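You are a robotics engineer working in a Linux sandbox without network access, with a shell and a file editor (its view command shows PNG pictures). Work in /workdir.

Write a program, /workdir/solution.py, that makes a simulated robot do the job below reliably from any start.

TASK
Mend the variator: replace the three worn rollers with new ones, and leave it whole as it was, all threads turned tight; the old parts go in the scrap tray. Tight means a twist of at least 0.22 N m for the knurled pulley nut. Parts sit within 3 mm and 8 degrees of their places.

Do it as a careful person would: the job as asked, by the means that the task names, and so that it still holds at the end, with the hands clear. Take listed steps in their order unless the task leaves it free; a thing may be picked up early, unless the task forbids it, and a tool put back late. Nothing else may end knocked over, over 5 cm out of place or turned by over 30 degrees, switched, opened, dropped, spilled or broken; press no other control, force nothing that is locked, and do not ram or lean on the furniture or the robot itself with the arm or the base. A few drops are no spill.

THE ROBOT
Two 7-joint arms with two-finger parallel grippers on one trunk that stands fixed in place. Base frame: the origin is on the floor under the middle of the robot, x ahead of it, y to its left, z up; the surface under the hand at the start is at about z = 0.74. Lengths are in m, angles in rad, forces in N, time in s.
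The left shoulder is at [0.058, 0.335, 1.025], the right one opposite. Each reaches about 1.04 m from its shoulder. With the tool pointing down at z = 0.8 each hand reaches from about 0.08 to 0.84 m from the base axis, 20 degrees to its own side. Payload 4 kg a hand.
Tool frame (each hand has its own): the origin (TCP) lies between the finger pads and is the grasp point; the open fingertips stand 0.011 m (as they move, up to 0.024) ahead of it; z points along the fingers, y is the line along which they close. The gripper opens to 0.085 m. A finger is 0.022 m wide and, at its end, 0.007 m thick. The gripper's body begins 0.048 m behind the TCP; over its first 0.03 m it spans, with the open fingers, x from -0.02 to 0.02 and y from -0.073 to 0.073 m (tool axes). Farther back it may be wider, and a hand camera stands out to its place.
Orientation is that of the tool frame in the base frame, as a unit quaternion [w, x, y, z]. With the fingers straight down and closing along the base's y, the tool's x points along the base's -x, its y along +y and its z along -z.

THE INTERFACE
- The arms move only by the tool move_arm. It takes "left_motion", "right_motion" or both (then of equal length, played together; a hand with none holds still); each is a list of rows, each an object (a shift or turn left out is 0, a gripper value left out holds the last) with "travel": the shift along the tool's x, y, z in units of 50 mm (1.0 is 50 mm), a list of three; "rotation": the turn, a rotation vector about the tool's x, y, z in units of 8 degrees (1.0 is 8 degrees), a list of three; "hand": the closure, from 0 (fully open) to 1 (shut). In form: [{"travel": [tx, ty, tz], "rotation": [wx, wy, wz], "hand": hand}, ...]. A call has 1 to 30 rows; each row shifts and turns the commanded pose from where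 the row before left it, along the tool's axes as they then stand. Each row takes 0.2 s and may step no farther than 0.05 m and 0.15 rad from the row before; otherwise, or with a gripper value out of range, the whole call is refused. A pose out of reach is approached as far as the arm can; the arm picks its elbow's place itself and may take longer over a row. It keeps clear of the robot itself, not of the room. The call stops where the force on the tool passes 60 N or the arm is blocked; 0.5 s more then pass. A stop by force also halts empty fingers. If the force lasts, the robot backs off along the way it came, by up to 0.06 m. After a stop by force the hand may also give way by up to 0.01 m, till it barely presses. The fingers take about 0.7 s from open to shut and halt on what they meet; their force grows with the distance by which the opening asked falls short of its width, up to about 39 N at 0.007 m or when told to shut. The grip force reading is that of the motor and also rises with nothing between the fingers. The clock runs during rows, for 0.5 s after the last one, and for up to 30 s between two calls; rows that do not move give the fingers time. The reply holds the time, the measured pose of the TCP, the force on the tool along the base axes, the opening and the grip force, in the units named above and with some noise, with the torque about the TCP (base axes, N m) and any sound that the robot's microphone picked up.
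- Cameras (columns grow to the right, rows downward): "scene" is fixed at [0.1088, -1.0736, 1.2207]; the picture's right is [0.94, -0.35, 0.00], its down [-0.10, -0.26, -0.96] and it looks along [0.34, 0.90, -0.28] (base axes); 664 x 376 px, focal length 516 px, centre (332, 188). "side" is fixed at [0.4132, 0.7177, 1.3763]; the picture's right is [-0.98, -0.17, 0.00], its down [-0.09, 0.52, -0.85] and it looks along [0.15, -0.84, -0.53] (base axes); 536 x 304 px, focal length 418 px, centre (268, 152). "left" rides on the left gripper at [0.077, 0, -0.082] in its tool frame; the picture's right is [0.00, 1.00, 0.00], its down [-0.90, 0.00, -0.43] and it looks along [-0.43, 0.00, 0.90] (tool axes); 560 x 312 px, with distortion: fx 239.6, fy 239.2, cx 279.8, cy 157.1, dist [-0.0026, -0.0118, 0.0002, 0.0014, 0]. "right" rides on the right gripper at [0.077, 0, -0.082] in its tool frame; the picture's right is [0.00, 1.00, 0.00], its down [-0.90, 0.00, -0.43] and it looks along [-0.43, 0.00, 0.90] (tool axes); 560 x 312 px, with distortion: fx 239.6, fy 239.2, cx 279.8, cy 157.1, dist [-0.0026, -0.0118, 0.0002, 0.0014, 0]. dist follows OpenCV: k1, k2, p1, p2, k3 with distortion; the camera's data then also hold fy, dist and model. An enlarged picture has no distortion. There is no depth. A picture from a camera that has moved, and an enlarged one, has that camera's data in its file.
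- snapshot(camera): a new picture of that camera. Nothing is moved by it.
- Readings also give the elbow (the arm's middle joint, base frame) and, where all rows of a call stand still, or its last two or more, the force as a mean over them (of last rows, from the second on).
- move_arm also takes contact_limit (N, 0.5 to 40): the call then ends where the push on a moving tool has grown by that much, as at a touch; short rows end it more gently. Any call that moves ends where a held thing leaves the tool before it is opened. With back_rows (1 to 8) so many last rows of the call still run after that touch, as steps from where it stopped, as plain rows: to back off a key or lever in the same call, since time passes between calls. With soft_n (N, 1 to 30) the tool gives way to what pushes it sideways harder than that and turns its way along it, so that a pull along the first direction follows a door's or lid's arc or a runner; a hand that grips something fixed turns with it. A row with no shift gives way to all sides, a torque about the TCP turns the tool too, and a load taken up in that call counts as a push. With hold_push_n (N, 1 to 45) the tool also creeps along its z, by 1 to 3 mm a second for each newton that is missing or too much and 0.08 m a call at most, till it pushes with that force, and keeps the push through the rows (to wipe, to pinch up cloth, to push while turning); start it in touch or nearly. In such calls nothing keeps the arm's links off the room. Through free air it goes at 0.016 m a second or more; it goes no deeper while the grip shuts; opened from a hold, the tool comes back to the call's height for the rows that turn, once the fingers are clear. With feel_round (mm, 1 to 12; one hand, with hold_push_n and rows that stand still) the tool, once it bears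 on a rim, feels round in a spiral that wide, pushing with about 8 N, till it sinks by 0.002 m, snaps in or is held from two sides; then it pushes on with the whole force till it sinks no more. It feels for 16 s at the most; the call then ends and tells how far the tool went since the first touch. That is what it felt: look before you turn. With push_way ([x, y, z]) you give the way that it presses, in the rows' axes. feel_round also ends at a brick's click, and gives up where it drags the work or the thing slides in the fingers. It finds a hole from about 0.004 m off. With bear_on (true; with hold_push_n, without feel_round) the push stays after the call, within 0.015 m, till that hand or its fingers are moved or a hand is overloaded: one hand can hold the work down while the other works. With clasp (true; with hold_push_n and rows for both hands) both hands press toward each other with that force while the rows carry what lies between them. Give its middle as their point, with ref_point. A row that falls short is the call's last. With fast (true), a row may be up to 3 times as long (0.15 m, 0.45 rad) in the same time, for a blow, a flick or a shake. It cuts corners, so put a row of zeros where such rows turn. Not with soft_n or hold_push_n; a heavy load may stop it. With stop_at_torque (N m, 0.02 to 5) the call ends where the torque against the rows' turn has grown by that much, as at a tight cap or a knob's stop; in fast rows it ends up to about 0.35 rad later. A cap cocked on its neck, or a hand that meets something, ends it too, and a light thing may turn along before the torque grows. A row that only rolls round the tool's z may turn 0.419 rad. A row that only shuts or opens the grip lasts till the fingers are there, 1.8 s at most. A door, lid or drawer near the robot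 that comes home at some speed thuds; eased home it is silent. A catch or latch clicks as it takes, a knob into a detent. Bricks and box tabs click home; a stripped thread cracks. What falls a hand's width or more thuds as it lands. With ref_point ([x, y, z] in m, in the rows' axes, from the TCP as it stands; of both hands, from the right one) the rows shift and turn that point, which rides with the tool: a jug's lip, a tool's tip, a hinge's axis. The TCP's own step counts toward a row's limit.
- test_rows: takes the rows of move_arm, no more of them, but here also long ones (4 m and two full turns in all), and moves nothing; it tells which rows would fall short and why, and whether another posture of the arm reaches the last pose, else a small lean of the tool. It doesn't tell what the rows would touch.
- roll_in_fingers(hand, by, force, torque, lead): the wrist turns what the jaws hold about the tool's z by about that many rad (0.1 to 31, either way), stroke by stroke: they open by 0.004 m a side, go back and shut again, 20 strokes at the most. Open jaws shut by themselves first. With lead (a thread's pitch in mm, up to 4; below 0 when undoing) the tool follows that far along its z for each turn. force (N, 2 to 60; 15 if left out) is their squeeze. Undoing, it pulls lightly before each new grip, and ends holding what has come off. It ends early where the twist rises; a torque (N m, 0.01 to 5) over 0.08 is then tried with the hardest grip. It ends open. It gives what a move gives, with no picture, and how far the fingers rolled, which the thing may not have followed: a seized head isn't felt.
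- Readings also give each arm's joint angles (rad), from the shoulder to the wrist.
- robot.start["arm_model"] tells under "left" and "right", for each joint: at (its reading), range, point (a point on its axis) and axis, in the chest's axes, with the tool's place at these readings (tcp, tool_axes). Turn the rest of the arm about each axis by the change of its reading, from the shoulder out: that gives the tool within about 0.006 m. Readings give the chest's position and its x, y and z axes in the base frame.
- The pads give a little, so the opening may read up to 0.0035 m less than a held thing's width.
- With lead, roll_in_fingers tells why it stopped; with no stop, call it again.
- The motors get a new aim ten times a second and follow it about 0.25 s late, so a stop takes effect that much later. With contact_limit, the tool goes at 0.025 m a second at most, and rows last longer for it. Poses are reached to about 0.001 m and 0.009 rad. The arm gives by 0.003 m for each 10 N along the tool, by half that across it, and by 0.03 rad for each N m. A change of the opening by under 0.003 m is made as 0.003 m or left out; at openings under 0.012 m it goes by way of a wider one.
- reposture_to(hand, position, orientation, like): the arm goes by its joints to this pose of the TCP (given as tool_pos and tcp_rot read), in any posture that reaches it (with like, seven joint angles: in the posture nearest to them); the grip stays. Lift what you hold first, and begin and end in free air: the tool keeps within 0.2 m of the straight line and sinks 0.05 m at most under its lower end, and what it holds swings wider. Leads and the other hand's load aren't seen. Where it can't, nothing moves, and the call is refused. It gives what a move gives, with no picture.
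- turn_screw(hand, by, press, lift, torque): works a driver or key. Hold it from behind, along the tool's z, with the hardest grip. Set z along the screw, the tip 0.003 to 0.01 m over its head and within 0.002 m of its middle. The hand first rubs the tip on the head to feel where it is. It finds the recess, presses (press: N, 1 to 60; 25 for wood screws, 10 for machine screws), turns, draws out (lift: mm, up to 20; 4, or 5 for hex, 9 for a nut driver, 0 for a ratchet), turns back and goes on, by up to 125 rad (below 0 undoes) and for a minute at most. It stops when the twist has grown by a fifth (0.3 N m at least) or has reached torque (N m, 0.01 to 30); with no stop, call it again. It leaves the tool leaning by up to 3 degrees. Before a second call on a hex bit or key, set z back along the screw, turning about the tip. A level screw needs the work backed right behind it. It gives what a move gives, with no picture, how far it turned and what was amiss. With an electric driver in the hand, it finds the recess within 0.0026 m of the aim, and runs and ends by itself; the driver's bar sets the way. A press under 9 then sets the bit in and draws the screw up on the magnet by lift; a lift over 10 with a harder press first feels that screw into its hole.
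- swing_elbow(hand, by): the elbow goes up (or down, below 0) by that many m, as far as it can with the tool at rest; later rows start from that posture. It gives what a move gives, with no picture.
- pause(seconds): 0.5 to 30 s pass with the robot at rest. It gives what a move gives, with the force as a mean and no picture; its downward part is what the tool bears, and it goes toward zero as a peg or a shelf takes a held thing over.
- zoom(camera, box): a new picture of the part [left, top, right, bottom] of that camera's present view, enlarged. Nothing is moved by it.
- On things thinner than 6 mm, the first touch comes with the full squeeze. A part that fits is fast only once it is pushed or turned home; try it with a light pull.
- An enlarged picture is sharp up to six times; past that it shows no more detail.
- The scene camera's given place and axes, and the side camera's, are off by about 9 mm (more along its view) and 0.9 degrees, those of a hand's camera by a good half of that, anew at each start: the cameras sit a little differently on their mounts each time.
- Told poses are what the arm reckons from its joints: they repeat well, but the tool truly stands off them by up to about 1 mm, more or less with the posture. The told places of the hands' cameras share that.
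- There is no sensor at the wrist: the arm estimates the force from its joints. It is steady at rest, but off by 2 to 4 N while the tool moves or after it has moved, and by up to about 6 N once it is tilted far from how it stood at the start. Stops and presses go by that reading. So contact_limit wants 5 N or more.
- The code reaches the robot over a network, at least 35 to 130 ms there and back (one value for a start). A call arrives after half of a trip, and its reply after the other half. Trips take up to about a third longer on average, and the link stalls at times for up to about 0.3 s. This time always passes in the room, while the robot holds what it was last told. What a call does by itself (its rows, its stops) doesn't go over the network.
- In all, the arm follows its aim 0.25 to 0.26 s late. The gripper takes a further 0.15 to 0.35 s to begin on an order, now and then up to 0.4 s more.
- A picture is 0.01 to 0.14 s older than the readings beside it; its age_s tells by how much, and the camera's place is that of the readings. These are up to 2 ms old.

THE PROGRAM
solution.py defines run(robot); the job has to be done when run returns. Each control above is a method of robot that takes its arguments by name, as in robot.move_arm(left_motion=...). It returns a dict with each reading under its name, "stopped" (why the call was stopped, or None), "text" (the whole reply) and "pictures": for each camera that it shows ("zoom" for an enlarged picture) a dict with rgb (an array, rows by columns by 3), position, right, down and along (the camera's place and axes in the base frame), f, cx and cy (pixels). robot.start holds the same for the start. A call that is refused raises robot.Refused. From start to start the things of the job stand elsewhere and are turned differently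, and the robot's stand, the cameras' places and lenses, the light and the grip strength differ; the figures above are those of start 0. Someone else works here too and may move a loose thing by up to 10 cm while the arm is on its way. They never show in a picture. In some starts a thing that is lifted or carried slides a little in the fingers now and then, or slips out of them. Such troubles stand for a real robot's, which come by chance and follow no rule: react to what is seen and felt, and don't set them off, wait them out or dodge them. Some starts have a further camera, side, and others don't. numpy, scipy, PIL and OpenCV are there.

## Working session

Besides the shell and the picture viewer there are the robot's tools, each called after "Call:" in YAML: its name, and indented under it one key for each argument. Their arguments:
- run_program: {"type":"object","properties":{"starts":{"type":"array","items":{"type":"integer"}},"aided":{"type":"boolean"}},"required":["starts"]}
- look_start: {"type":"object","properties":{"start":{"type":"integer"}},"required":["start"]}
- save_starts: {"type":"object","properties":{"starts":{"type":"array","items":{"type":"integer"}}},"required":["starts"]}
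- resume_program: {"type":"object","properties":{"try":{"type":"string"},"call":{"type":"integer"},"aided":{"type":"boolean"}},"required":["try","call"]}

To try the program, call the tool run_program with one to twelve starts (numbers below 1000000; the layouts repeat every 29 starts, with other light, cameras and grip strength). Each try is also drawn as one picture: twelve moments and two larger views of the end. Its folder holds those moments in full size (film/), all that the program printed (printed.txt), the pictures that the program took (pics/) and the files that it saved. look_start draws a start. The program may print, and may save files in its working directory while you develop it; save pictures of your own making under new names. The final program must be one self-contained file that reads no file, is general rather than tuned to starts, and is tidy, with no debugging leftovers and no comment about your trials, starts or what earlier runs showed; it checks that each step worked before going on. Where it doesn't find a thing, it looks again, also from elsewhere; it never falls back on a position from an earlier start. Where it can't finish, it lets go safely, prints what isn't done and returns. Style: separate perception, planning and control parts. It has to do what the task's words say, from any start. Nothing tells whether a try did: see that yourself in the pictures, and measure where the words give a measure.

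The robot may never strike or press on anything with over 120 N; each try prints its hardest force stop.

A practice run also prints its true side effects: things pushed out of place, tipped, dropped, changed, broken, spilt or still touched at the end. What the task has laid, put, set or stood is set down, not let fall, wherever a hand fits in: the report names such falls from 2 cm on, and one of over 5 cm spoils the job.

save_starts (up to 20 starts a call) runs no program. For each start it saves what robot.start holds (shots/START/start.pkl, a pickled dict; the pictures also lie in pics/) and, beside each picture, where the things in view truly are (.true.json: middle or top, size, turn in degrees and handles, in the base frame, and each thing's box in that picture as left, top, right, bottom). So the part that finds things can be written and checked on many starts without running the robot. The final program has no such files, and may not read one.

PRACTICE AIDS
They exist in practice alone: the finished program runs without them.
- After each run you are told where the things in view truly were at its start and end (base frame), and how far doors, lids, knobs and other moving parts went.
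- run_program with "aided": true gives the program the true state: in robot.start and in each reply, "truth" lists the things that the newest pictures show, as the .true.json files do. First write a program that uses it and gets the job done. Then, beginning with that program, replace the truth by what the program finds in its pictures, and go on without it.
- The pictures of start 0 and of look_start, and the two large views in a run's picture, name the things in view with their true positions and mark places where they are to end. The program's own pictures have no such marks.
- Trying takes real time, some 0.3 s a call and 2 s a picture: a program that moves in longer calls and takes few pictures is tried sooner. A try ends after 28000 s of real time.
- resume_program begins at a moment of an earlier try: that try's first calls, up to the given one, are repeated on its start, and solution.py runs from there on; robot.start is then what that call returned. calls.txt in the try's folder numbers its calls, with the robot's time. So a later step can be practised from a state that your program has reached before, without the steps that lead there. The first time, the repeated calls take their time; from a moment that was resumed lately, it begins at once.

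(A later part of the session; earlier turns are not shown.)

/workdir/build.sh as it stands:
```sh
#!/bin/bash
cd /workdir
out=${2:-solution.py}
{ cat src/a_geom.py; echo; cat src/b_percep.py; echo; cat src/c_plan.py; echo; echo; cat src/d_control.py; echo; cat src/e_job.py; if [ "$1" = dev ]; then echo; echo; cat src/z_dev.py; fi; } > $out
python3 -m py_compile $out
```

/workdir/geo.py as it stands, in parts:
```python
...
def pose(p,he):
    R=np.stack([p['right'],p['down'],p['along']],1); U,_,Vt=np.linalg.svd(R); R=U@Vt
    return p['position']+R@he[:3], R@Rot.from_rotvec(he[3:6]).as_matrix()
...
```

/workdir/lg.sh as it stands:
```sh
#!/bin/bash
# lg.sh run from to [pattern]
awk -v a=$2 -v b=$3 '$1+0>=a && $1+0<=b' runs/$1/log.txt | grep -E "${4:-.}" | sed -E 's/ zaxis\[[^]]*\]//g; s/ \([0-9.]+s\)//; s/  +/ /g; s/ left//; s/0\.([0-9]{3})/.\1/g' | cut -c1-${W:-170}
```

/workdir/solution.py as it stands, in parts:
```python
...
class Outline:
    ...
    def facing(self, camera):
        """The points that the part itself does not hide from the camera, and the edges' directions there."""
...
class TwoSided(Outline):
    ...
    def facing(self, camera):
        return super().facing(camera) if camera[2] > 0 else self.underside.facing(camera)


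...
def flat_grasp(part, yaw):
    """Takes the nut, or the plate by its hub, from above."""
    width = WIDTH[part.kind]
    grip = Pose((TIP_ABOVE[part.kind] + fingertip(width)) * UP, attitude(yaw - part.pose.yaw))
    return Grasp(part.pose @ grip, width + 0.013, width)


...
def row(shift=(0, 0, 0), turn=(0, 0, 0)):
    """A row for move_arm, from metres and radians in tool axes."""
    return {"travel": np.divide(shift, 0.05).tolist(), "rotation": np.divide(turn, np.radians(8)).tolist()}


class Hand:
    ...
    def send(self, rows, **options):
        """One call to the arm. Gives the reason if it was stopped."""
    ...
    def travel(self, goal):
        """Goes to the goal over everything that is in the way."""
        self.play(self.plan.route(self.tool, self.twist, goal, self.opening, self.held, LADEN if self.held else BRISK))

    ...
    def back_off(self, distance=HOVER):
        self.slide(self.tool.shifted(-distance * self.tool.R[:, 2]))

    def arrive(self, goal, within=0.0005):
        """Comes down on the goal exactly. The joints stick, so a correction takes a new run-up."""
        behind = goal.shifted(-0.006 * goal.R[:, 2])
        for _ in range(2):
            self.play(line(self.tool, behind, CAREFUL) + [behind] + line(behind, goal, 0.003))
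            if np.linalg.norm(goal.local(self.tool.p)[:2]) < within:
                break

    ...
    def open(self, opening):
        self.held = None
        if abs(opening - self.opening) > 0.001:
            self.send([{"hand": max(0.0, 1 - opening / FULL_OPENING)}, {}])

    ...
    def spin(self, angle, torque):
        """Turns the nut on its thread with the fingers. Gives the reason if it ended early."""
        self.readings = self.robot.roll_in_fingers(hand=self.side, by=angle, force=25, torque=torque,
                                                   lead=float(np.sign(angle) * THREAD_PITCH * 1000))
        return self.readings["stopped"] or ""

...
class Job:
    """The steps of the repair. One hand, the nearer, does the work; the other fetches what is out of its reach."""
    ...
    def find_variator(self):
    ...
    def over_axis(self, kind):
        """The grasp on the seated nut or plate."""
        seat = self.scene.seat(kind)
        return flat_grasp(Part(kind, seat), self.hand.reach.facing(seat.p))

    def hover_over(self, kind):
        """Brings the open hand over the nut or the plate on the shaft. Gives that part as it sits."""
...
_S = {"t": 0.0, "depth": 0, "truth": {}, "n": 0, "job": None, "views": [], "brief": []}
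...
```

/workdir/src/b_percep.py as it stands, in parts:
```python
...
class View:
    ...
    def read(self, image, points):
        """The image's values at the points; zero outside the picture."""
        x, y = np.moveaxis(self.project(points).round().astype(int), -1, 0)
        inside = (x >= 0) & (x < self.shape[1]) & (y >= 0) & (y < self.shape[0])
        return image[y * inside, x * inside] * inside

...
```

```bash
cd /workdir; for s in 77 78 79 80 81 82 83 84 85 86 87 88; do echo $s; grep TORQUE runs/035_start$s/log.txt | python3 -c "
import sys,re
s=sys.stdin.read(); o=eval(s[s.index('['):].replace('np.float64',''))
print(' '.join(f'{t:.2f}' for t,j in o)); print('   q7', o[0][1], o[10][1], o[-1][1])"; grep "roll_in" runs/035_start$s/log.txt | tail -1 | cut -c1-200; done
```

```text
77
-0.18 0.06 0.03 0.17 0.03 0.11 0.09 0.17 -0.04 0.03 0.07 -0.07 -0.41 -0.39 -0.29 -0.23 -0.24 -0.26 -0.37 -0.27 -0.34 -0.38 -0.43 -0.18 -0.33 -0.27 -0.32 -0.40 -0.37 -0.22 -0.21 -0.31 -0.27 -0.31 -0.21 -0.28 -0.20 -0.02 -0.17 -0.11 -0.08
   q7 0.01 0.073 -0.126
 808.7 #261     >> roll_in_fingers ['fingers rolled: 6.493', 'strokes: 5', 'stopped: the twist at the wrist rose to the torque asked for']
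78
0.12 0.20 0.29 0.39 0.34 0.43 0.36 0.22 0.31 0.11 0.12 0.01 -0.19 -0.18 -0.16 -0.17 -0.10 0.18 0.13 0.09 -0.05 0.04 0.13 -0.06 0.14 -0.06 0.19 0.07 0.10 0.01 0.30 0.36 0.20 0.27 0.24 0.19 0.13 0.14 0.16 0.12 0.32
   q7 -0.021 0.037 -0.168
 846.4 #285     >> roll_in_fingers ['fingers rolled: 6.51', 'strokes: 5', 'stopped: the twist at the wrist rose to the torque asked for']
79
-0.03 0.09 0.35 0.43 0.37 0.19 0.28 0.38 0.48 0.21 0.49 0.14 0.11 0.14 0.12 0.23 0.23 0.10 0.02 0.02 0.04 0.26 0.37 0.29 0.25 0.18 0.23 0.16 0.27 0.41 0.20 0.28 0.25 0.40 0.39 0.43 -0.05 0.02 0.04 -0.10 -0.03
   q7 -0.003 0.051 -0.141
 847.2 #281     >> roll_in_fingers ['fingers rolled: 6.51', 'strokes: 5', 'stopped: the twist at the wrist rose to the torque asked for']
80
0.19 0.29 0.50 0.45 0.40 0.56 0.35 0.38 0.40 0.74 0.39 0.40 0.26 0.10 -0.01 -0.05 -0.22 -0.33 -0.47 -0.46 -0.54 -0.49 -0.62 -0.48 -0.49 -0.50 -0.44 -0.39 -0.41 -0.34 -0.38 -0.37 -0.42 -0.23 -0.28 -0.26 -0.25 -0.21 -0.16 -0.16 -0.12
   q7 -0.024 0.031 -0.155
 878.8 #303     >> roll_in_fingers ['fingers rolled: 5.847', 'strokes: 4', 'stopped: the twist at the wrist rose to the torque asked for']
81
0.19 0.29 0.51 0.32 0.31 0.25 0.38 0.44 0.48 0.44 0.46 0.31 -0.14 -0.06 0.06 -0.20 0.00 -0.15 0.03 0.11 -0.13 -0.13 0.14 -0.07 0.13 -0.15 -0.10 0.06 0.09 0.06 -0.02 0.04 -0.03 0.02 -0.06 -0.05 -0.09 -0.04 -0.12 -0.12 -0.14
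   q7 -0.024 -0.091 0.119
 875.5 #311     >> roll_in_fingers ['fingers rolled: 6.789', 'strokes: 5', 'stopped: the twist at the wrist rose to the torque asked for']
82
-0.07 0.00 0.07 0.04 0.13 0.06 -0.10 0.02 0.03 -0.11 -0.07 -0.11 -0.31 -0.40 -0.06 -0.12 -0.30 -0.20 -0.07 -0.14 0.05 -0.09 -0.07 -0.05 -0.18 -0.20 -0.17 -0.11 -0.06 -0.24 -0.21 -0.22 -0.27 -0.18 -0.19 -0.23 -0.16 -0.25 -0.25 -0.17 -0.25
   q7 -0.01 0.068 -0.148
 839.0 #274     >> roll_in_fingers ['fingers rolled: 6.336', 'strokes: 5', 'stopped: the twist at the wrist rose to the torque asked for']
83
0.05 0.07 0.17 0.09 0.06 -0.09 0.04 -0.02 -0.09 0.05 0.06 -0.05 -0.43 -0.13 -0.34 -0.33 -0.15 -0.41 -0.12 -0.19 -0.37 -0.07 -0.13 -0.23 -0.18 -0.20 -0.18 -0.22 -0.19 -0.16 -0.18 -0.17 -0.11 -0.03 -0.11 -0.04 -0.03 -0.03 -0.01 0.00 -0.04
   q7 0.0 0.068 -0.14
 832.9 #269     >> roll_in_fingers ['fingers rolled: 6.283', 'strokes: 5', 'stopped: the twist at the wrist rose to the torque asked for']
84
-0.03 -0.10 0.09 -0.07 -0.10 0.08 0.09 -0.09 0.05 -0.10 -0.11 -0.36 -0.23 -0.24 -0.36 -0.35 -0.18 -0.31 -0.32 -0.21 -0.32 -0.27 -0.29 -0.21 -0.19 -0.24 -0.20 -0.20 -0.14 -0.12 -0.18 -0.26 -0.23 -0.19 -0.16 -0.15 -0.13 -0.17 -0.16 -0.04 -0.15
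   q7 0.003 0.07 -0.141
 861.7 #304     >> roll_in_fingers ['fingers rolled: 6.51', 'strokes: 5', 'stopped: the twist at the wrist rose to the torque asked for']
85
0.00 0.36 0.28 0.27 0.23 0.29 0.38 0.42 0.35 0.37 0.27 0.02 0.22 0.16 -0.05 -0.06 0.03 0.11 0.28 0.14 0.19 0.14 0.11 0.02 0.21 0.25 0.07 0.18 0.42 0.20 0.35 0.45 0.28 0.24 0.01 -0.08 0.05 0.07 -0.07 -0.21 -0.28
   q7 -0.016 0.049 -0.141
 834.8 #277     >> roll_in_fingers ['fingers rolled: 6.51', 'strokes: 5', 'stopped: the twist at the wrist rose to the torque asked for']
86
0.02 -0.07 -0.03 -0.05 -0.15 -0.05 -0.14 -0.18 -0.08 -0.20 -0.04 -0.36 -0.37 -0.42 -0.40 -0.46 -0.38 -0.37 -0.29 -0.32 -0.28 -0.23 -0.18 -0.17 -0.10 -0.15 -0.10 -0.11 -0.12 -0.02 -0.06 0.03 0.06 0.09 0.11 0.05 0.05 0.06 0.09 0.08 0.11
   q7 0.002 0.086 -0.148
 827.5 #265     >> roll_in_fingers ['fingers rolled: 7.034', 'strokes: 5', 'stopped: the twist at the wrist rose to the torque asked for']
87
0.05 0.25 0.25 0.43 0.33 0.50 0.44 0.47 0.17 0.43 0.25 0.20 -0.10 -0.10 -0.06 0.01 -0.01 -0.04 0.07 0.10 0.09 0.16 0.12 0.21 0.17 0.22 0.17 -0.07 -0.03 -0.01 -0.04 -0.34 -0.39 -0.42 -0.38 -0.48 -0.51 -0.40 -0.57 -0.47 -0.44
   q7 -0.005 0.051 -0.138
 837.7 #275     >> roll_in_fingers ['fingers rolled: 7.034', 'strokes: 5', 'stopped: the twist at the wrist rose to the torque asked for']
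88
0.12 0.23 0.15 0.22 0.26 0.19 0.21 0.14 0.08 0.18 0.20 0.16 -0.13 -0.33 -0.26 -0.22 -0.36 -0.38 -0.31 -0.18 -0.35 -0.09 -0.11 -0.11 -0.25 -0.23 -0.12 -0.16 -0.21 -0.19 -0.19 -0.24 -0.17 -0.22 -0.15 -0.19 -0.18 -0.21 -0.19 -0.17 -0.17
   q7 -0.017 0.047 -0.148
 869.6 #308     >> roll_in_fingers ['fingers rolled: 6.458', 'strokes: 5', 'stopped: the twist at the wrist rose to the torque asked for']
```

```bash
cd /workdir; grep -n "roll_in" runs/035_start82/calls.txt | cut -c1-200; sed -n 272,282p runs/035_start82/calls.txt | cut -c1-160; python3 -c "
import json,glob
f=sorted(glob.glob('shots/0/pics/*true.json'))[0]; print(f); print(open(f).read()[:1500])"; cat > xt.py <<'EOF'
import numpy as np
from scipy.spatial.transform import Rotation
def run(robot):
    def show(r, label):
        w, x, y, z = r["left_tcp_rot"]
        R = Rotation.from_quat([x, y, z, w]).as_matrix()
        nut = [t for t in r.get("truth", []) if t["name"].startswith("knurled")]
        extra = [l for l in r["text"].split("\n") if not l.startswith(("left_", "right_", "chest", "time", "truth"))]
        print(label, f"hand {np.degrees(np.arctan2(R[1,0], R[0,0])):.1f}", "nut", [(t.get("yaw"), t["centre"][2]) for t in nut][:1], "T", r["left_wrist_torque"][2], "F", r["left_contact_force"][2], [e[:60] for e in extra if "allow" not in e and "asked" not in e])
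    show(robot.move_arm(left_motion=[{"hand": 1.0}, {}, {}]), "grip")
    for i in range(24):
        robot.move_arm(left_motion=[{"rotation": [0, 0, 0.2]}, {"rotation": [0, 0, 0.2]}])
        r = robot.move_arm(left_motion=[{}] * 10)
        show(r, i)
        if abs(r["left_wrist_torque"][2]) > 1.6:
            break
EOF
cp xt.py solution.py
```

```text
36:36 116.9 s roll_in_fingers
43:43 191.6 s roll_in_fingers
49:49 265.2 s roll_in_fingers
59:59 308.1 s roll_in_fingers
260:260 705.6 s roll_in_fingers
267:267 783.7 s roll_in_fingers
274:274 839.0 s roll_in_fingers
272 794.1 s move_arm
273 795.8 s move_arm
274 839.0 s roll_in_fingers
275 840.4 s move_arm
276 841.9 s move_arm
277 843.4 s move_arm
278 843.5 s zoom
279 845.8 s move_arm
280 845.9 s zoom
281 848.1 s move_arm
282 848.2 s zoom
shots/0/pics/000_left.true.json
{"time_s": 0.0, "things": [{"name": "blue roller", "centre": [0.551, 0.081, 0.751], "size": [0.023, 0.018, 0.023], "yaw": 71.0, "tilt": 0, "foot_top_z": [0.74, 0.763], "box": [178, 129, 195, 145]}, {"name": "blue roller", "centre": [0.798, -0.014, 0.751], "size": [0.023, 0.018, 0.023], "yaw": 172.0, "tilt": 0, "foot_top_z": [0.74, 0.763]}, {"name": "yellow roller", "centre": [0.66, 0.098, 0.801], "size": [0.023, 0.018, 0.023], "yaw": 90.0, "tilt": 0, "foot_top_z": [0.79, 0.813]}, {"name": "blue roller", "centre": [0.418, -0.157, 0.751], "size": [0.023, 0.018, 0.023], "yaw": -13.0, "tilt": 0, "foot_top_z": [0.74, 0.763], "box": [-2, 45, 25, 66]}, {"name": "yellow roller", "centre": [0.627, 0.041, 0.801], "size": [0.023, 0.018, 0.023], "yaw": -150.0, "tilt": 0, "foot_top_z": [0.79, 0.813]}, {"name": "ramp plate", "centre": [0.661, 0.06, 0.822], "size": [0.114, 0.115, 0.017], "yaw": -90.0, "tilt": 0, "foot_top_z": [0.814, 0.831], "box": [134, 184, 208, 241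]}, {"name": "knurled pulley nut", "centre": [0.66, 0.06, 0.838], "size": [0.034, 0.034, 0.014], "yaw": -90.0, "tilt": 0, "foot_top_z": [0.831, 0.845]}, {"name": "worn roller", "centre": [0.66, 0.022, 0.801], "size": [0.023, 0.018, 0.023], "yaw": -90.0, "tilt": 0, "foot_top_z": [0.79, 0.813]}, {"name": "worn roller", "centre": [0.627, 0.079, 0.801], "size": [0.023, 0.018, 0.023], "yaw": 150.0, "tilt": 0, "foot_top_z": [0.79, 0.813], "box": [180, 183, 192, 191]}, {"name": "scrap tray", "top": [0.696, -0.126, 0.744], "size": [0.1
```

Call:
resume_program:
  try: "035_start82"
  call: 274
  aided: true

```text
start 82: the program ran to its end; ended at 929 s after 49 calls; force stops 0; side effects: variator nut is still touched; picture: runs/036_start82/film.png
truly, at the start (base frame, m): blue roller middle [0.524, -0.216, 0.751], turned 77.0 degrees; blue roller middle [0.634, 0.175, 0.751], turned 49.0 degrees; yellow roller middle [0.66, 0.098, 0.801], turned 90.0 degrees; blue roller middle [0.48, -0.098, 0.751], turned 25.0 degrees; yellow roller middle [0.627, 0.041, 0.801], turned -150.0 degrees; ramp plate middle [0.66, 0.06, 0.822], turned -90.0 degrees; knurled pulley nut middle [0.66, 0.06, 0.838], turned -90.0 degrees; worn roller middle [0.66, 0.022, 0.801], turned -90.0 degrees; worn roller middle [0.627, 0.079, 0.801], turned 150.0 degrees; scrap tray top [0.671, -0.186, 0.744], turned 87.0 degrees; roller cradle middle [0.59, -0.16, 0.745], turned -90.0 degrees; scrap tray middle [0.671, -0.186, 0.754], turned 87.0 degrees; roller cradle middle [0.73, 0.28, 0.745], turned -90.0 degrees; roller cradle middle [0.78, -0.16, 0.745], turned -90.0 degrees
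truly, at the end (base frame, m): blue roller middle [0.66, 0.023, 0.801], turned 90.0 degrees; blue roller middle [0.693, 0.079, 0.801], turned 30.0 degrees; yellow roller middle [0.66, 0.098, 0.801], turned 90.0 degrees; blue roller middle [0.628, 0.079, 0.801], turned -30.0 degrees; ramp plate middle [0.66, 0.061, 0.822], turned -89.0 degrees; knurled pulley nut middle [0.66, 0.06, 0.838], turned 61.0 degrees; worn roller middle [0.67, -0.187, 0.755], turned 112.0 degrees; scrap tray top [0.671, -0.186, 0.744], turned 87.0 degrees; leaflet middle [0.924, 0.062, 0.873], turned -89.0 degrees; roller cradle middle [0.59, -0.16, 0.745], turned -90.0 degrees; roller cradle middle [0.73, 0.28, 0.745], turned -90.0 degrees; scrap tray middle [0.671, -0.186, 0.754], turned 87.0 degrees; roller cradle middle [0.78, -0.16, 0.745], turned -90.0 degrees
grip hand -39.8 nut [(72.0, 0.838)] T -0.06 F 0.3 []
0 hand -42.6 nut [(71.0, 0.838)] T 0.18 F 1.6 []
1 hand -45.3 nut [(69.0, 0.838)] T 0.57 F -0.1 []
2 hand -48.5 nut [(66.0, 0.838)] T 0.2 F 0.3 []
3 hand -51.6 nut [(64.0, 0.838)] T 0.17 F 0.2 []
4 hand -54.9 nut [(64.0, 0.838)] T 0.2 F 0.4 []
5 hand -58.4 nut [(63.0, 0.838)] T 0.2 F -0.3 []
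6 hand -61.6 nut [(63.0, 0.838)] T 0.34 F -0.3 []
7 hand -64.9 nut [(63.0, 0.838)] T -0.02 F 1.9 []
8 hand -68.2 nut [(63.0, 0.838)] T -0.13 F 0.8 []
9 hand -71.7 nut [(63.0, 0.838)] T -0.04 F 0.3 []
10 hand -74.9 nut [(63.0, 0.838)] T -0.05 F 0.2 []
11 hand -78.2 nut [(63.0, 0.838)] T -0.04 F 0.3 []
12 hand -81.2 nut [(63.0, 0.838)] T -0.12 F 0.2 []
13 hand -84.8 nut [(63.0, 0.838)] T 0.03 F 1.0 []
14 hand -88.1 nut [(63.0, 0.838)] T -0.24 F 2.3 []
15 hand -91.6 nut [(63.0, 0.838)] T -0.5 F 0.7 []
16 hand -94.0 nut [(63.0, 0.838)] T -0.09 F 0.4 []
17 hand -96.5 nut [(63.0, 0.838)] T 0.26 F -1.1 []
18 hand -99.5 nut [(62.0, 0.838)] T 0.49 F 0.8 []
19 hand -102.8 nut [(62.0, 0.838)] T 0.35 F -0.2 []
20 hand -106.4 nut [(62.0, 0.838)] T 0.26 F 1.6 []
21 hand -109.6 nut [(62.0, 0.838)] T 0.26 F -0.3 []
22 hand -112.8 nut [(61.0, 0.838)] T 0.18 F -0.6 []
23 hand -116.1 nut [(61.0, 0.838)] T 0.18 F 1.2 []
```

Call:
resume_program:
  try: "035_start82"
  call: 35
  aided: true

```text
start 82: the program ran to its end; ended at 145 s after 49 calls; force stops 0; side effects: variator nut is still touched; picture: runs/037_start82/film.png
truly, at the start (base frame, m): blue roller middle [0.524, -0.216, 0.751], turned 77.0 degrees; blue roller middle [0.634, 0.175, 0.751], turned 49.0 degrees; yellow roller middle [0.66, 0.098, 0.801], turned 90.0 degrees; blue roller middle [0.48, -0.098, 0.751], turned 25.0 degrees; yellow roller middle [0.627, 0.041, 0.801], turned -150.0 degrees; ramp plate middle [0.66, 0.06, 0.822], turned -90.0 degrees; knurled pulley nut middle [0.66, 0.06, 0.838], turned -90.0 degrees; worn roller middle [0.66, 0.022, 0.801], turned -90.0 degrees; worn roller middle [0.627, 0.079, 0.801], turned 150.0 degrees; scrap tray top [0.671, -0.186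, 0.744], turned 87.0 degrees; roller cradle middle [0.59, -0.16, 0.745], turned -90.0 degrees; scrap tray middle [0.671, -0.186, 0.754], turned 87.0 degrees; roller cradle middle [0.73, 0.28, 0.745], turned -90.0 degrees; roller cradle middle [0.78, -0.16, 0.745], turned -90.0 degrees
truly, at the end (base frame, m): blue roller middle [0.524, -0.216, 0.751], turned 77.0 degrees; blue roller middle [0.634, 0.175, 0.751], turned 49.0 degrees; yellow roller middle [0.66, 0.098, 0.801], turned 90.0 degrees; blue roller middle [0.48, -0.098, 0.751], turned 25.0 degrees; ramp plate middle [0.66, 0.06, 0.822], turned -90.0 degrees; knurled pulley nut middle [0.66, 0.06, 0.838], turned -111.0 degrees; worn roller middle [0.627, 0.079, 0.801], turned 150.0 degrees; scrap tray top [0.671, -0.186, 0.744], turned 87.0 degrees; roller cradle middle [0.73, 0.28, 0.745], turned -90.0 degrees; leaflet middle [0.924, 0.062, 0.873], turned -89.0 degrees; roller cradle middle [0.59, -0.16, 0.745], turned -90.0 degrees; scrap tray middle [0.671, -0.186, 0.754], turned 87.0 degrees; roller cradle middle [0.78, -0.16, 0.745], turned -90.0 degrees
grip hand -24.5 nut [(-90.0, 0.838)] T 0.02 F 1.0 []
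0 hand -27.5 nut [(-93.0, 0.838)] T 0.25 F 0.8 []
1 hand -30.6 nut [(-96.0, 0.838)] T 0.35 F 1.1 []
2 hand -33.7 nut [(-100.0, 0.838)] T 0.48 F 0.6 []
3 hand -36.8 nut [(-103.0, 0.838)] T 0.5 F 0.8 []
4 hand -40.0 nut [(-106.0, 0.838)] T 0.31 F 3.1 []
5 hand -43.3 nut [(-109.0, 0.838)] T 0.65 F -0.7 []
6 hand -46.4 nut [(-109.0, 0.838)] T 0.35 F 1.3 []
7 hand -49.8 nut [(-109.0, 0.838)] T 0.19 F 2.3 []
8 hand -52.9 nut [(-110.0, 0.838)] T 0.26 F 1.0 []
9 hand -56.2 nut [(-110.0, 0.838)] T 0.3 F -0.5 []
10 hand -59.5 nut [(-110.0, 0.838)] T 0.32 F -0.5 []
11 hand -62.8 nut [(-110.0, 0.838)] T 0.1 F -0.1 []
12 hand -66.4 nut [(-110.0, 0.838)] T -0.03 F -0.7 []
13 hand -69.6 nut [(-110.0, 0.838)] T 0.2 F -0.1 []
14 hand -72.9 nut [(-110.0, 0.838)] T -0.28 F -0.1 []
15 hand -76.2 nut [(-110.0, 0.838)] T -0.32 F 0.6 []
16 hand -79.6 nut [(-110.0, 0.838)] T -0.5 F -0.1 []
17 hand -82.7 nut [(-110.0, 0.838)] T -0.34 F 0.1 []
18 hand -86.0 nut [(-110.0, 0.838)] T -0.43 F -0.5 []
19 hand -88.4 nut [(-110.0, 0.838)] T 0.29 F 0.7 []
20 hand -90.9 nut [(-110.0, 0.838)] T 0.46 F 0.4 []
21 hand -94.5 nut [(-111.0, 0.838)] T 0.24 F 0.1 []
22 hand -97.9 nut [(-111.0, 0.838)] T 0.26 F -0.7 []
23 hand -101.0 nut [(-111.0, 0.838)] T 0.21 F 1.0 []
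```

```bash
cd /workdir; cat > x8.py <<'EOF'
def EXPERIMENT(robot):
    job = Job(robot)
    job.find_variator()
    hand = job.hand
    hand.travel(job.over_axis("nut").hover)
    nut = job.hover_over("nut")
    grasp = flat_grasp(nut, hand.reach.facing(nut.pose.p))
    def yaw():
        hand.send([row()])
        return _S["truth"]["knurled pulley nut"][0]["yaw"]
    for torque in (0.15, 0.22, 0.3, 0.4, 0.4, 0.5, 0.6, 1.0, 2.0):
        hand.open(grasp.opening)
        hand.arrive(grasp.tool)
        stop = hand.spin(3, torque)
        text = [l for l in hand.readings["text"].split("\n") if l.startswith(("fingers rolled", "strokes", "sound"))]
        print(torque, yaw(), [t.split(": ")[-1] for t in text], stop[-28:], end=" | ")
    hand.open(grasp.opening); hand.back_off()
EOF
./build.sh dev; cat x8.py >> solution.py
```

```text
(no output)
```

Call:
run_program:
  starts: [77,78,80,81,82,83]
  aided: true

```text
start 77: the program ran to its end; ended at 218 s after 62 calls; force stops 0; side effects: none; picture: runs/038_start77/film.png
truly, at the start (base frame, m): blue roller middle [0.503, -0.028, 0.752], turned -36.0 degrees; blue roller middle [0.581, -0.162, 0.751], turned -100.0 degrees; blue roller middle [0.7, 0.097, 0.751], turned -27.0 degrees; yellow roller middle [0.627, 0.191, 0.801], turned -150.0 degrees; ramp plate middle [0.661, 0.21, 0.822], turned -90.0 degrees; knurled pulley nut middle [0.66, 0.21, 0.838], turned -90.0 degrees; worn roller middle [0.66, 0.172, 0.801], turned -90.0 degrees; worn roller middle [0.627, 0.229, 0.801], turned 150.0 degrees; scrap tray top [0.693, -0.033, 0.744], turned -98.0 degrees; roller cradle middle [0.73, 0.43, 0.745], turned -90.0 degrees; roller cradle middle [0.591, -0.004, 0.745], turned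 -101.0 degrees
truly, at the end (base frame, m): blue roller middle [0.503, -0.028, 0.752], turned -36.0 degrees; blue roller middle [0.581, -0.162, 0.751], turned -100.0 degrees; blue roller middle [0.7, 0.097, 0.751], turned -27.0 degrees; yellow roller middle [0.627, 0.191, 0.801], turned -150.0 degrees; ramp plate middle [0.661, 0.21, 0.822], turned -90.0 degrees; knurled pulley nut middle [0.66, 0.21, 0.838], turned -109.0 degrees; worn roller middle [0.66, 0.172, 0.801], turned -90.0 degrees; worn roller middle [0.627, 0.229, 0.801], turned 150.0 degrees; scrap tray top [0.693, -0.033, 0.744], turned -98.0 degrees; roller cradle middle [0.591, -0.004, 0.745], turned -101.0 degrees; roller cradle middle [0.73, 0.43, 0.745], turned -90.0 degrees; scrap tray middle [0.693, -0.033, 0.754], turned -98.0 degrees; leaflet middle [0.943, 0.265, 0.873], turned -89.0 degrees; roller cradle middle [0.78, -0.01, 0.745], turned -90.0 degrees
0.15 -92.0 ['0.192', '2'] rose to the torque asked for | 0.22 -96.0 ['0.209', '2'] rose to the torque asked for | 0.3 -101.0 ['0.192', '2'] rose to the torque asked for | 0.4 -108.0 ['0.367', '2'] rose to the torque asked for | 0.4 -108.0 ['0.541', '2'] rose to the torque asked for | 0.5 -108.0 ['0.908', '2'] rose to the torque asked for | 0.6 -108.0 ['1.833', '3'] rose to the torque asked for | 1.0 -109.0 ['3.002', '2']  | 2.0 -109.0 ['3.002', '2']  | 218s END

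start 78: the program ran to its end; ended at 189 s after 58 calls; force stops 0; side effects: none; picture: runs/038_start78/film.png
truly, at the start (base frame, m): blue roller middle [0.513, -0.014, 0.751], turned 71.0 degrees; blue roller middle [0.408, -0.125, 0.751], turned -171.0 degrees; blue roller middle [0.49, 0.077, 0.751], turned -154.0 degrees; yellow roller middle [0.577, 0.041, 0.801], turned -150.0 degrees; ramp plate middle [0.611, 0.06, 0.822], turned -90.0 degrees; knurled pulley nut middle [0.61, 0.06, 0.838], turned -90.0 degrees; worn roller middle [0.61, 0.022, 0.801], turned -90.0 degrees; scrap tray top [0.627, -0.106, 0.744], turned -101.0 degrees; roller cradle middle [0.54, -0.16, 0.745], turned -90.0 degrees; roller cradle middle [0.68, 0.28, 0.745], turned -90.0 degrees; scrap tray middle [0.627, -0.106, 0.754], turned -101.0 degrees; roller cradle middle [0.73, -0.16, 0.745], turned -90.0 degrees
truly, at the end (base frame, m): blue roller middle [0.513, -0.014, 0.751], turned 71.0 degrees; blue roller middle [0.408, -0.125, 0.751], turned -171.0 degrees; blue roller middle [0.49, 0.077, 0.751], turned -154.0 degrees; yellow roller middle [0.577, 0.041, 0.801], turned -150.0 degrees; ramp plate middle [0.611, 0.06, 0.822], turned -90.0 degrees; knurled pulley nut middle [0.61, 0.06, 0.838], turned -108.0 degrees; worn roller middle [0.61, 0.022, 0.801], turned -90.0 degrees; scrap tray top [0.627, -0.106, 0.744], turned -101.0 degrees; scrap tray middle [0.627, -0.106, 0.754], turned -101.0 degrees; roller cradle middle [0.54, -0.16, 0.745], turned -90.0 degrees; roller cradle middle [0.68, 0.28, 0.745], turned -90.0 degrees; leaflet middle [0.899, 0.077, 0.873], turned -84.0 degrees; roller cradle middle [0.73, -0.16, 0.745],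 turned -90.0 degrees
0.15 -98.0 ['0.017', '2'] rose to the torque asked for | 0.22 -99.0 ['0.035', '2'] rose to the torque asked for | 0.3 -103.0 ['0.035', '2'] rose to the torque asked for | 0.4 -107.0 ['0.035', '2'] rose to the torque asked for | 0.4 -107.0 ['0.192', '2'] rose to the torque asked for | 0.5 -107.0 ['0.192', '2'] rose to the torque asked for | 0.6 -107.0 ['0.209', '2'] rose to the torque asked for | 1.0 -108.0 ['3.002', '2']  | 2.0 -108.0 ['3.002', '2']  | 189s END

start 80: the program ran to its end; ended at 200 s after 59 calls; force stops 0; side effects: none; picture: runs/038_start80/film.png
truly, at the start (base frame, m): blue roller middle [0.746, 0.073, 0.751], turned 163.0 degrees; blue roller middle [0.407, -0.159, 0.749], turned 3.0 degrees; blue roller middle [0.502, 0.16, 0.751], turned 80.0 degrees; yellow roller middle [0.577, 0.041, 0.801], turned -150.0 degrees; ramp plate middle [0.611, 0.06, 0.822], turned -90.0 degrees; knurled pulley nut middle [0.61, 0.06, 0.838], turned -90.0 degrees; worn roller middle [0.61, 0.022, 0.801], turned -90.0 degrees; scrap tray top [0.646, -0.167, 0.744], turned -90.0 degrees; roller cradle middle [0.417, -0.062, 0.745], turned -104.0 degrees; roller cradle middle [0.68, 0.28, 0.745], turned -90.0 degrees; scrap tray middle [0.646, -0.167, 0.754], turned -90.0 degrees
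truly, at the end (base frame, m): blue roller middle [0.746, 0.073, 0.751], turned 163.0 degrees; blue roller middle [0.407, -0.159, 0.749], turned 3.0 degrees; blue roller middle [0.502, 0.16, 0.751], turned 80.0 degrees; yellow roller middle [0.577, 0.041, 0.801], turned -150.0 degrees; ramp plate middle [0.61, 0.06, 0.822], turned -90.0 degrees; knurled pulley nut middle [0.61, 0.06, 0.838], turned -109.0 degrees; worn roller middle [0.61, 0.022, 0.801], turned -90.0 degrees; scrap tray top [0.646, -0.167, 0.744], turned -90.0 degrees; scrap tray middle [0.646, -0.167, 0.754], turned -90.0 degrees; roller cradle middle [0.417, -0.062, 0.745], turned -104.0 degrees; roller cradle middle [0.68, 0.28, 0.745], turned -90.0 degrees; roller cradle middle [0.73, -0.16, 0.745], turned -90.0 degrees; leaflet middle [0.911, 0.12, 0.873], turned -87.0 degrees
0.15 -99.0 ['0.017', '2'] rose to the torque asked for | 0.22 -100.0 ['0.035', '2'] rose to the torque asked for | 0.3 -102.0 ['0.035', '2'] rose to the torque asked for | 0.4 -107.0 ['0.035', '2'] rose to the torque asked for | 0.4 -107.0 ['0.192', '2'] rose to the torque asked for | 0.5 -108.0 ['0.192', '2'] rose to the torque asked for | 0.6 -109.0 ['3.002', '3']  | 1.0 -109.0 ['3.002', '2']  | 2.0 -109.0 ['3.002', '2']  | 200s END

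start 81: the program ran to its end; ended at 208 s after 59 calls; force stops 0; side effects: none; picture: runs/038_start81/film.png
truly, at the start (base frame, m): blue roller middle [0.763, 0.049, 0.751], turned -88.0 degrees; blue roller middle [0.789, -0.041, 0.751], turned 25.0 degrees; blue roller middle [0.753, -0.134, 0.751], turned 5.0 degrees; yellow roller middle [0.627, -0.059, 0.801], turned -150.0 degrees; ramp plate middle [0.661, -0.04, 0.822], turned -90.0 degrees; knurled pulley nut middle [0.66, -0.04, 0.838], turned -90.0 degrees; worn roller middle [0.66, -0.078, 0.801], turned -90.0 degrees; scrap tray top [0.511, -0.073, 0.744], turned -64.0 degrees; roller cradle middle [0.59, -0.26, 0.745], turned -90.0 degrees; scrap tray middle [0.511, -0.073, 0.754], turned -64.0 degrees; roller cradle middle [0.78, -0.26, 0.745], turned -90.0 degrees
truly, at the end (base frame, m): blue roller middle [0.763, 0.049, 0.751], turned -88.0 degrees; blue roller middle [0.789, -0.041, 0.751], turned 25.0 degrees; blue roller middle [0.753, -0.134, 0.751], turned 5.0 degrees; yellow roller middle [0.627, -0.059, 0.801], turned -150.0 degrees; ramp plate middle [0.661, -0.04, 0.822], turned -90.0 degrees; knurled pulley nut middle [0.66, -0.04, 0.838], turned -111.0 degrees; worn roller middle [0.66, -0.078, 0.801], turned -90.0 degrees; scrap tray top [0.511, -0.073, 0.744], turned -64.0 degrees; scrap tray middle [0.511, -0.073, 0.754], turned -64.0 degrees; roller cradle middle [0.73, 0.18, 0.745], turned -90.0 degrees; roller cradle middle [0.59, -0.26, 0.745], turned -90.0 degrees; leaflet middle [0.924, -0.119, 0.873], turned -89.0 degrees; roller cradle middle [0.78, -0.26, 0.745], turned -90.0 degrees
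0.15 -92.0 ['0.035', '2'] rose to the torque asked for | 0.22 -94.0 ['0.035', '2'] rose to the torque asked for | 0.3 -99.0 ['0.035', '2'] rose to the torque asked for | 0.4 -104.0 ['0.192', '2'] rose to the torque asked for | 0.4 -106.0 ['0.297', '2'] rose to the torque asked for | 0.5 -109.0 ['0.349', '2'] rose to the torque asked for | 0.6 -109.0 ['0.384', '2'] rose to the torque asked for | 1.0 -110.0 ['3.002', '3']  | 2.0 -111.0 ['3.002', '3']  | 208s END

start 82: the program ran to its end; ended at 208 s after 59 calls; force stops 0; side effects: none; picture: runs/038_start82/film.png
truly, at the start (base frame, m): blue roller middle [0.524, -0.216, 0.751], turned 77.0 degrees; blue roller middle [0.634, 0.175, 0.751], turned 49.0 degrees; yellow roller middle [0.66, 0.098, 0.801], turned 90.0 degrees; blue roller middle [0.48, -0.098, 0.751], turned 25.0 degrees; yellow roller middle [0.627, 0.041, 0.801], turned -150.0 degrees; ramp plate middle [0.66, 0.06, 0.822], turned -90.0 degrees; knurled pulley nut middle [0.66, 0.06, 0.838], turned -90.0 degrees; worn roller middle [0.66, 0.022, 0.801], turned -90.0 degrees; worn roller middle [0.627, 0.079, 0.801], turned 150.0 degrees; scrap tray top [0.671, -0.186, 0.744], turned 87.0 degrees; roller cradle middle [0.59, -0.16, 0.745], turned -90.0 degrees; scrap tray middle [0.671, -0.186, 0.754], turned 87.0 degrees; roller cradle middle [0.73, 0.28, 0.745], turned -90.0 degrees; roller cradle middle [0.78, -0.16, 0.745], turned -90.0 degrees
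truly, at the end (base frame, m): blue roller middle [0.524, -0.216, 0.751], turned 77.0 degrees; blue roller middle [0.634, 0.175, 0.751], turned 49.0 degrees; yellow roller middle [0.66, 0.098, 0.801], turned 90.0 degrees; blue roller middle [0.48, -0.098, 0.751], turned 25.0 degrees; ramp plate middle [0.66, 0.06, 0.822], turned -90.0 degrees; knurled pulley nut middle [0.66, 0.06, 0.838], turned -109.0 degrees; worn roller middle [0.627, 0.079, 0.801], turned 150.0 degrees; scrap tray top [0.671, -0.186, 0.744], turned 87.0 degrees; leaflet middle [0.924, 0.062, 0.873], turned -89.0 degrees; roller cradle middle [0.73, 0.28, 0.745], turned -90.0 degrees; roller cradle middle [0.59, -0.16, 0.745], turned -90.0 degrees; scrap tray middle [0.671, -0.186, 0.754], turned 87.0 degrees; roller cradle middle [0.78, -0.16, 0.745], turned -90.0 degrees
0.15 -93.0 ['0.017', '2'] rose to the torque asked for | 0.22 -93.0 ['0.0', '2'] rose to the torque asked for | 0.3 -96.0 ['0.017', '2'] rose to the torque asked for | 0.4 -100.0 ['0.035', '2'] rose to the torque asked for | 0.4 -103.0 ['0.035', '2'] rose to the torque asked for | 0.5 -107.0 ['0.209', '2'] rose to the torque asked for | 0.6 -108.0 ['0.192', '2'] rose to the torque asked for | 1.0 -109.0 ['3.002', '4']  | 2.0 -109.0 ['3.002', '3']  | 208s END

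start 83: the program ran to its end; ended at 204 s after 59 calls; force stops 0; side effects: none; picture: runs/038_start83/film.png
truly, at the start (base frame, m): blue roller middle [0.55, 0.077, 0.751], turned 82.0 degrees; blue roller middle [0.68, -0.162, 0.751], turned 90.0 degrees; blue roller middle [0.536, -0.172, 0.751], turned -6.0 degrees; yellow roller middle [0.627, 0.141, 0.801], turned -150.0 degrees; ramp plate middle [0.66, 0.16, 0.822], turned -90.0 degrees; knurled pulley nut middle [0.66, 0.16, 0.838], turned -90.0 degrees; worn roller middle [0.66, 0.122, 0.801], turned -90.0 degrees; worn roller middle [0.627, 0.179, 0.801], turned 150.0 degrees; scrap tray top [0.683, -0.011, 0.744], turned -73.0 degrees; roller cradle middle [0.73, 0.38, 0.745], turned -90.0 degrees; roller cradle middle [0.59, -0.06, 0.745], turned -90.0 degrees
truly, at the end (base frame, m): blue roller middle [0.55, 0.077, 0.751], turned 82.0 degrees; blue roller middle [0.68, -0.162, 0.751], turned 90.0 degrees; blue roller middle [0.536, -0.172, 0.751], turned -6.0 degrees; yellow roller middle [0.627, 0.141, 0.801], turned -150.0 degrees; ramp plate middle [0.66, 0.16, 0.822], turned -90.0 degrees; knurled pulley nut middle [0.66, 0.16, 0.838], turned -108.0 degrees; worn roller middle [0.66, 0.122, 0.801], turned -90.0 degrees; worn roller middle [0.627, 0.179, 0.801], turned 150.0 degrees; scrap tray top [0.683, -0.011, 0.744], turned -73.0 degrees; scrap tray middle [0.683, -0.011, 0.754], turned -73.0 degrees; roller cradle middle [0.59, -0.06, 0.745], turned -90.0 degrees; roller cradle middle [0.73, 0.38, 0.745], turned -90.0 degrees; leaflet middle [0.932, 0.218, 0.873], turned -88.0 degrees; roller cradle middle [0.78, -0.06, 0.745], turned -90.0 degrees
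0.15 -93.0 ['0.017', '2'] rose to the torque asked for | 0.22 -95.0 ['0.192', '2'] rose to the torque asked for | 0.3 -100.0 ['0.192', '2'] rose to the torque asked for | 0.4 -105.0 ['0.349', '2'] rose to the torque asked for | 0.4 -107.0 ['0.384', '2'] rose to the torque asked for | 0.5 -107.0 ['0.367', '2'] rose to the torque asked for | 0.6 -107.0 ['1.431', '3'] rose to the torque asked for | 1.0 -108.0 ['3.002', '2']  | 2.0 -108.0 ['3.002', '2']  | 204s END
```

```bash
cd /workdir; for f in runs/0{1[6-9],2*,3[0-5]}_*/log.txt; do grep -H -E "DROP|slipped out" $f | awk -v f=$f '/DROP/{d=1;next} {if(!d) print; d=0}' | cut -c1-150; done; ls runs/035_start80; W=220 ./lg.sh 035_start80 495 530 "." | head -50
```

```text
runs/016_start38/log.txt: 323.8 #59     !! TROUBLE travel the nut slipped out of the fingers
runs/016_start57/log.txt: 346.9 #57     !! TROUBLE travel the nut slipped out of the fingers
runs/016_start57/log.txt: 605.5 #218    !! TROUBLE travel the plate slipped out of the fingers
runs/017_start38/log.txt: 312.0 #63     !! TROUBLE travel the nut slipped out of the fingers
runs/017_start38/log.txt: 525.3 #195    !! TROUBLE travel the new roller slipped out of the fingers
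runs/022_start10/log.txt: 821.3 #375    !! TROUBLE travel the new roller slipped out of the fingers
runs/022_start10/log.txt: 862.5 #405     !! TROUBLE take the new roller slipped out of the fingers
runs/022_start22/log.txt: 330.3 #82     !! TROUBLE travel the plate slipped out of the fingers
runs/023_start22/log.txt: 527.1 #203    !! TROUBLE travel the new roller slipped out of the fingers
runs/023_start38/log.txt: 352.4 #103    !! TROUBLE travel the worn roller slipped out of the fingers
runs/024_start1/log.txt:1068.7 #492    !! TROUBLE travel the plate slipped out of the fingers
runs/024_start25/log.txt: 313.0 #80    !! TROUBLE touch the plate slipped out of the fingers
runs/027_start74/log.txt: 346.1 #61     !! TROUBLE travel the nut slipped out of the fingers 
runs/028_start1/log.txt: 407.0 #125    !! TROUBLE travel the worn roller slipped out of the fingers 
runs/028_start1/log.txt: 584.8 #235     !! TROUBLE take the new roller slipped out of the fingers 
runs/028_start8/log.txt: 710.5 #306   !! TROUBLE lay_flat the plate slipped out of the fingers 
runs/028_start8/log.txt: 759.6 #329    !! TROUBLE swing_over the plate slipped out of the fingers 
runs/028_start8/log.txt: 816.0 #353    !! TROUBLE swing_over the plate slipped out of the fingers 
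runs/028_start8/log.txt: 877.8 #377   !! TROUBLE lay_flat the plate slipped out of the fingers 
runs/030_start8/log.txt: 307.7 #66     !! TROUBLE travel the nut slipped out of the fingers 
runs/030_start8/log.txt:    raise Trouble(f"the {kind} slipped out of the fingers")
runs/030_start8/log.txt:<run_path>.Trouble: the nut slipped out of the fingers
runs/033_start8/log.txt: 427.6 #117   !! TROUBLE lay_flat the plate slipped out of the fingers 
runs/033_start8/log.txt: 518.8 #169  !! TROUBLE lay_flat the plate slipped out of the fingers 
runs/033_start8/log.txt: 645.4 #231    !! TROUBLE swing_over the plate slipped out of the fingers 
runs/034_start1/log.txt: 949.9 #380  !! TROUBLE scoop_up the plate slipped out of the fingers 
runs/034_start1/log.txt:1038.6 #429    !! TROUBLE travel the plate slipped out of the fingers 
runs/034_start8/log.txt: 297.9 #61     !! TROUBLE travel the nut slipped out of the fingers 
runs/034_start8/log.txt: 559.5 #193     !! TROUBLE scoop_up the plate slipped out of the fingers 
runs/034_start8/log.txt: 601.7 #216     !! TROUBLE scoop_up the plate slipped out of the fingers 
runs/035_start81/log.txt: 298.2 #59     !! TROUBLE travel the nut slipped out of the fingers 
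runs/035_start84/log.txt: 296.7 #62     !! TROUBLE travel the nut slipped out of the fingers 
runs/035_start88/log.txt: 546.9 #211    !! TROUBLE travel the new roller slipped out of the fingers 
calls.txt
film
film.png
log.txt
map.png
pics
printed.txt
solution.py
views.pkl
 500.4 #178 travel P(.4713,.0720,.8160|y-76.6) at P(.4719,.0718,.8144|y-76.8) tw4.12/0.94 o.0228 F[0.6, 1.8, -1.8]
 500.4 #179 looks_free V179 bench [.468 .056 .7401] .0190 -> True 
 500.4 #179 check_hold
 500.4 #180 locate_held new roller:P(-.0003,-.0006,.0229|y-179.7) V180 -> P(-.0000,-.0006,.0236|y-179.7) TRUE err_mm [ 2.3 -0. 0.2] yaw -180.0 tilt 107
 500.4 #180 check_hold -> True 
 505.3 #182 touch P(.4714,.0728,.7683|y-76.6) .0025 -> False err_mm [ 0.9 -0.1 -0.2] F[0.8, 2.8, -1.2]
 508.8 #184 take_new_roller 2
 508.8 #184 fetch new roller:P(.4680,.0560,.7550|y-178.9)
 508.8 #184 measure new roller:P(.4680,.0560,.7550|y-178.9)
 508.8 #184 inspect [.468 .056 .755]
 514.2 #185 travel P(.4415,.0485,.8565|y14.7) at P(.4411,.0471,.8559|y14.5) tw6.20/4.05 o.0312 F[0.6, 2.8, -0.9]
 514.2 #186 note V186 [] tray P(.6465,-.1662,.7401|y89.1) leaflet [.8217 .0711 .7401] new[.747 .077] nut[.596 .216] pla[ 0.5 -.104] wor[ .647 -0.14 ] wor[ .614 -.183] wor[ .657 -.178] new[.468 .056]
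 514.2 #186 two_views [.468 .056 .755] .0350
 515.9 #187 >> move_arm ['left hand out of reach, approached as far as the arm can: row 2 (row 2: joint 6, 7 at its end (1 is at the shoulder); short by .003 m and .122 rad)']
 515.9 #187 !! TROUBLE travel the arm did not get there (out of reach) 
 515.9 #187 !! TROUBLE measure the new roller is not where it was 
 515.9 #187 recover 
 517.3 #188 >> move_arm ['left hand out of reach, approached as far as the arm can: row 4 (row 4: joint 6, 7 at its end (1 is at the shoulder); short by .024 m and .017 rad)']
 517.3 #188 rest right
 517.3 #188 find_missing new roller
 517.3 #188 two_views [.6099 .0608 .8141] .0750 .0700
 518.3 #189 >> move_arm ['left hand out of reach, approached as far as the arm can: row 1 (row 1: joint 6, 7 at its end (1 is at the shoulder); short by .015 m and .122 rad)']
 518.3 #189 !! TROUBLE travel the arm did not get there (out of reach) 
 518.3 #189 recover 
 519.3 #190 >> move_arm ['left hand out of reach, approached as far as the arm can: row 2 (row 2: joint 6, 7 at its end (1 is at the shoulder); short by .024 m and 0.0 rad)']
```

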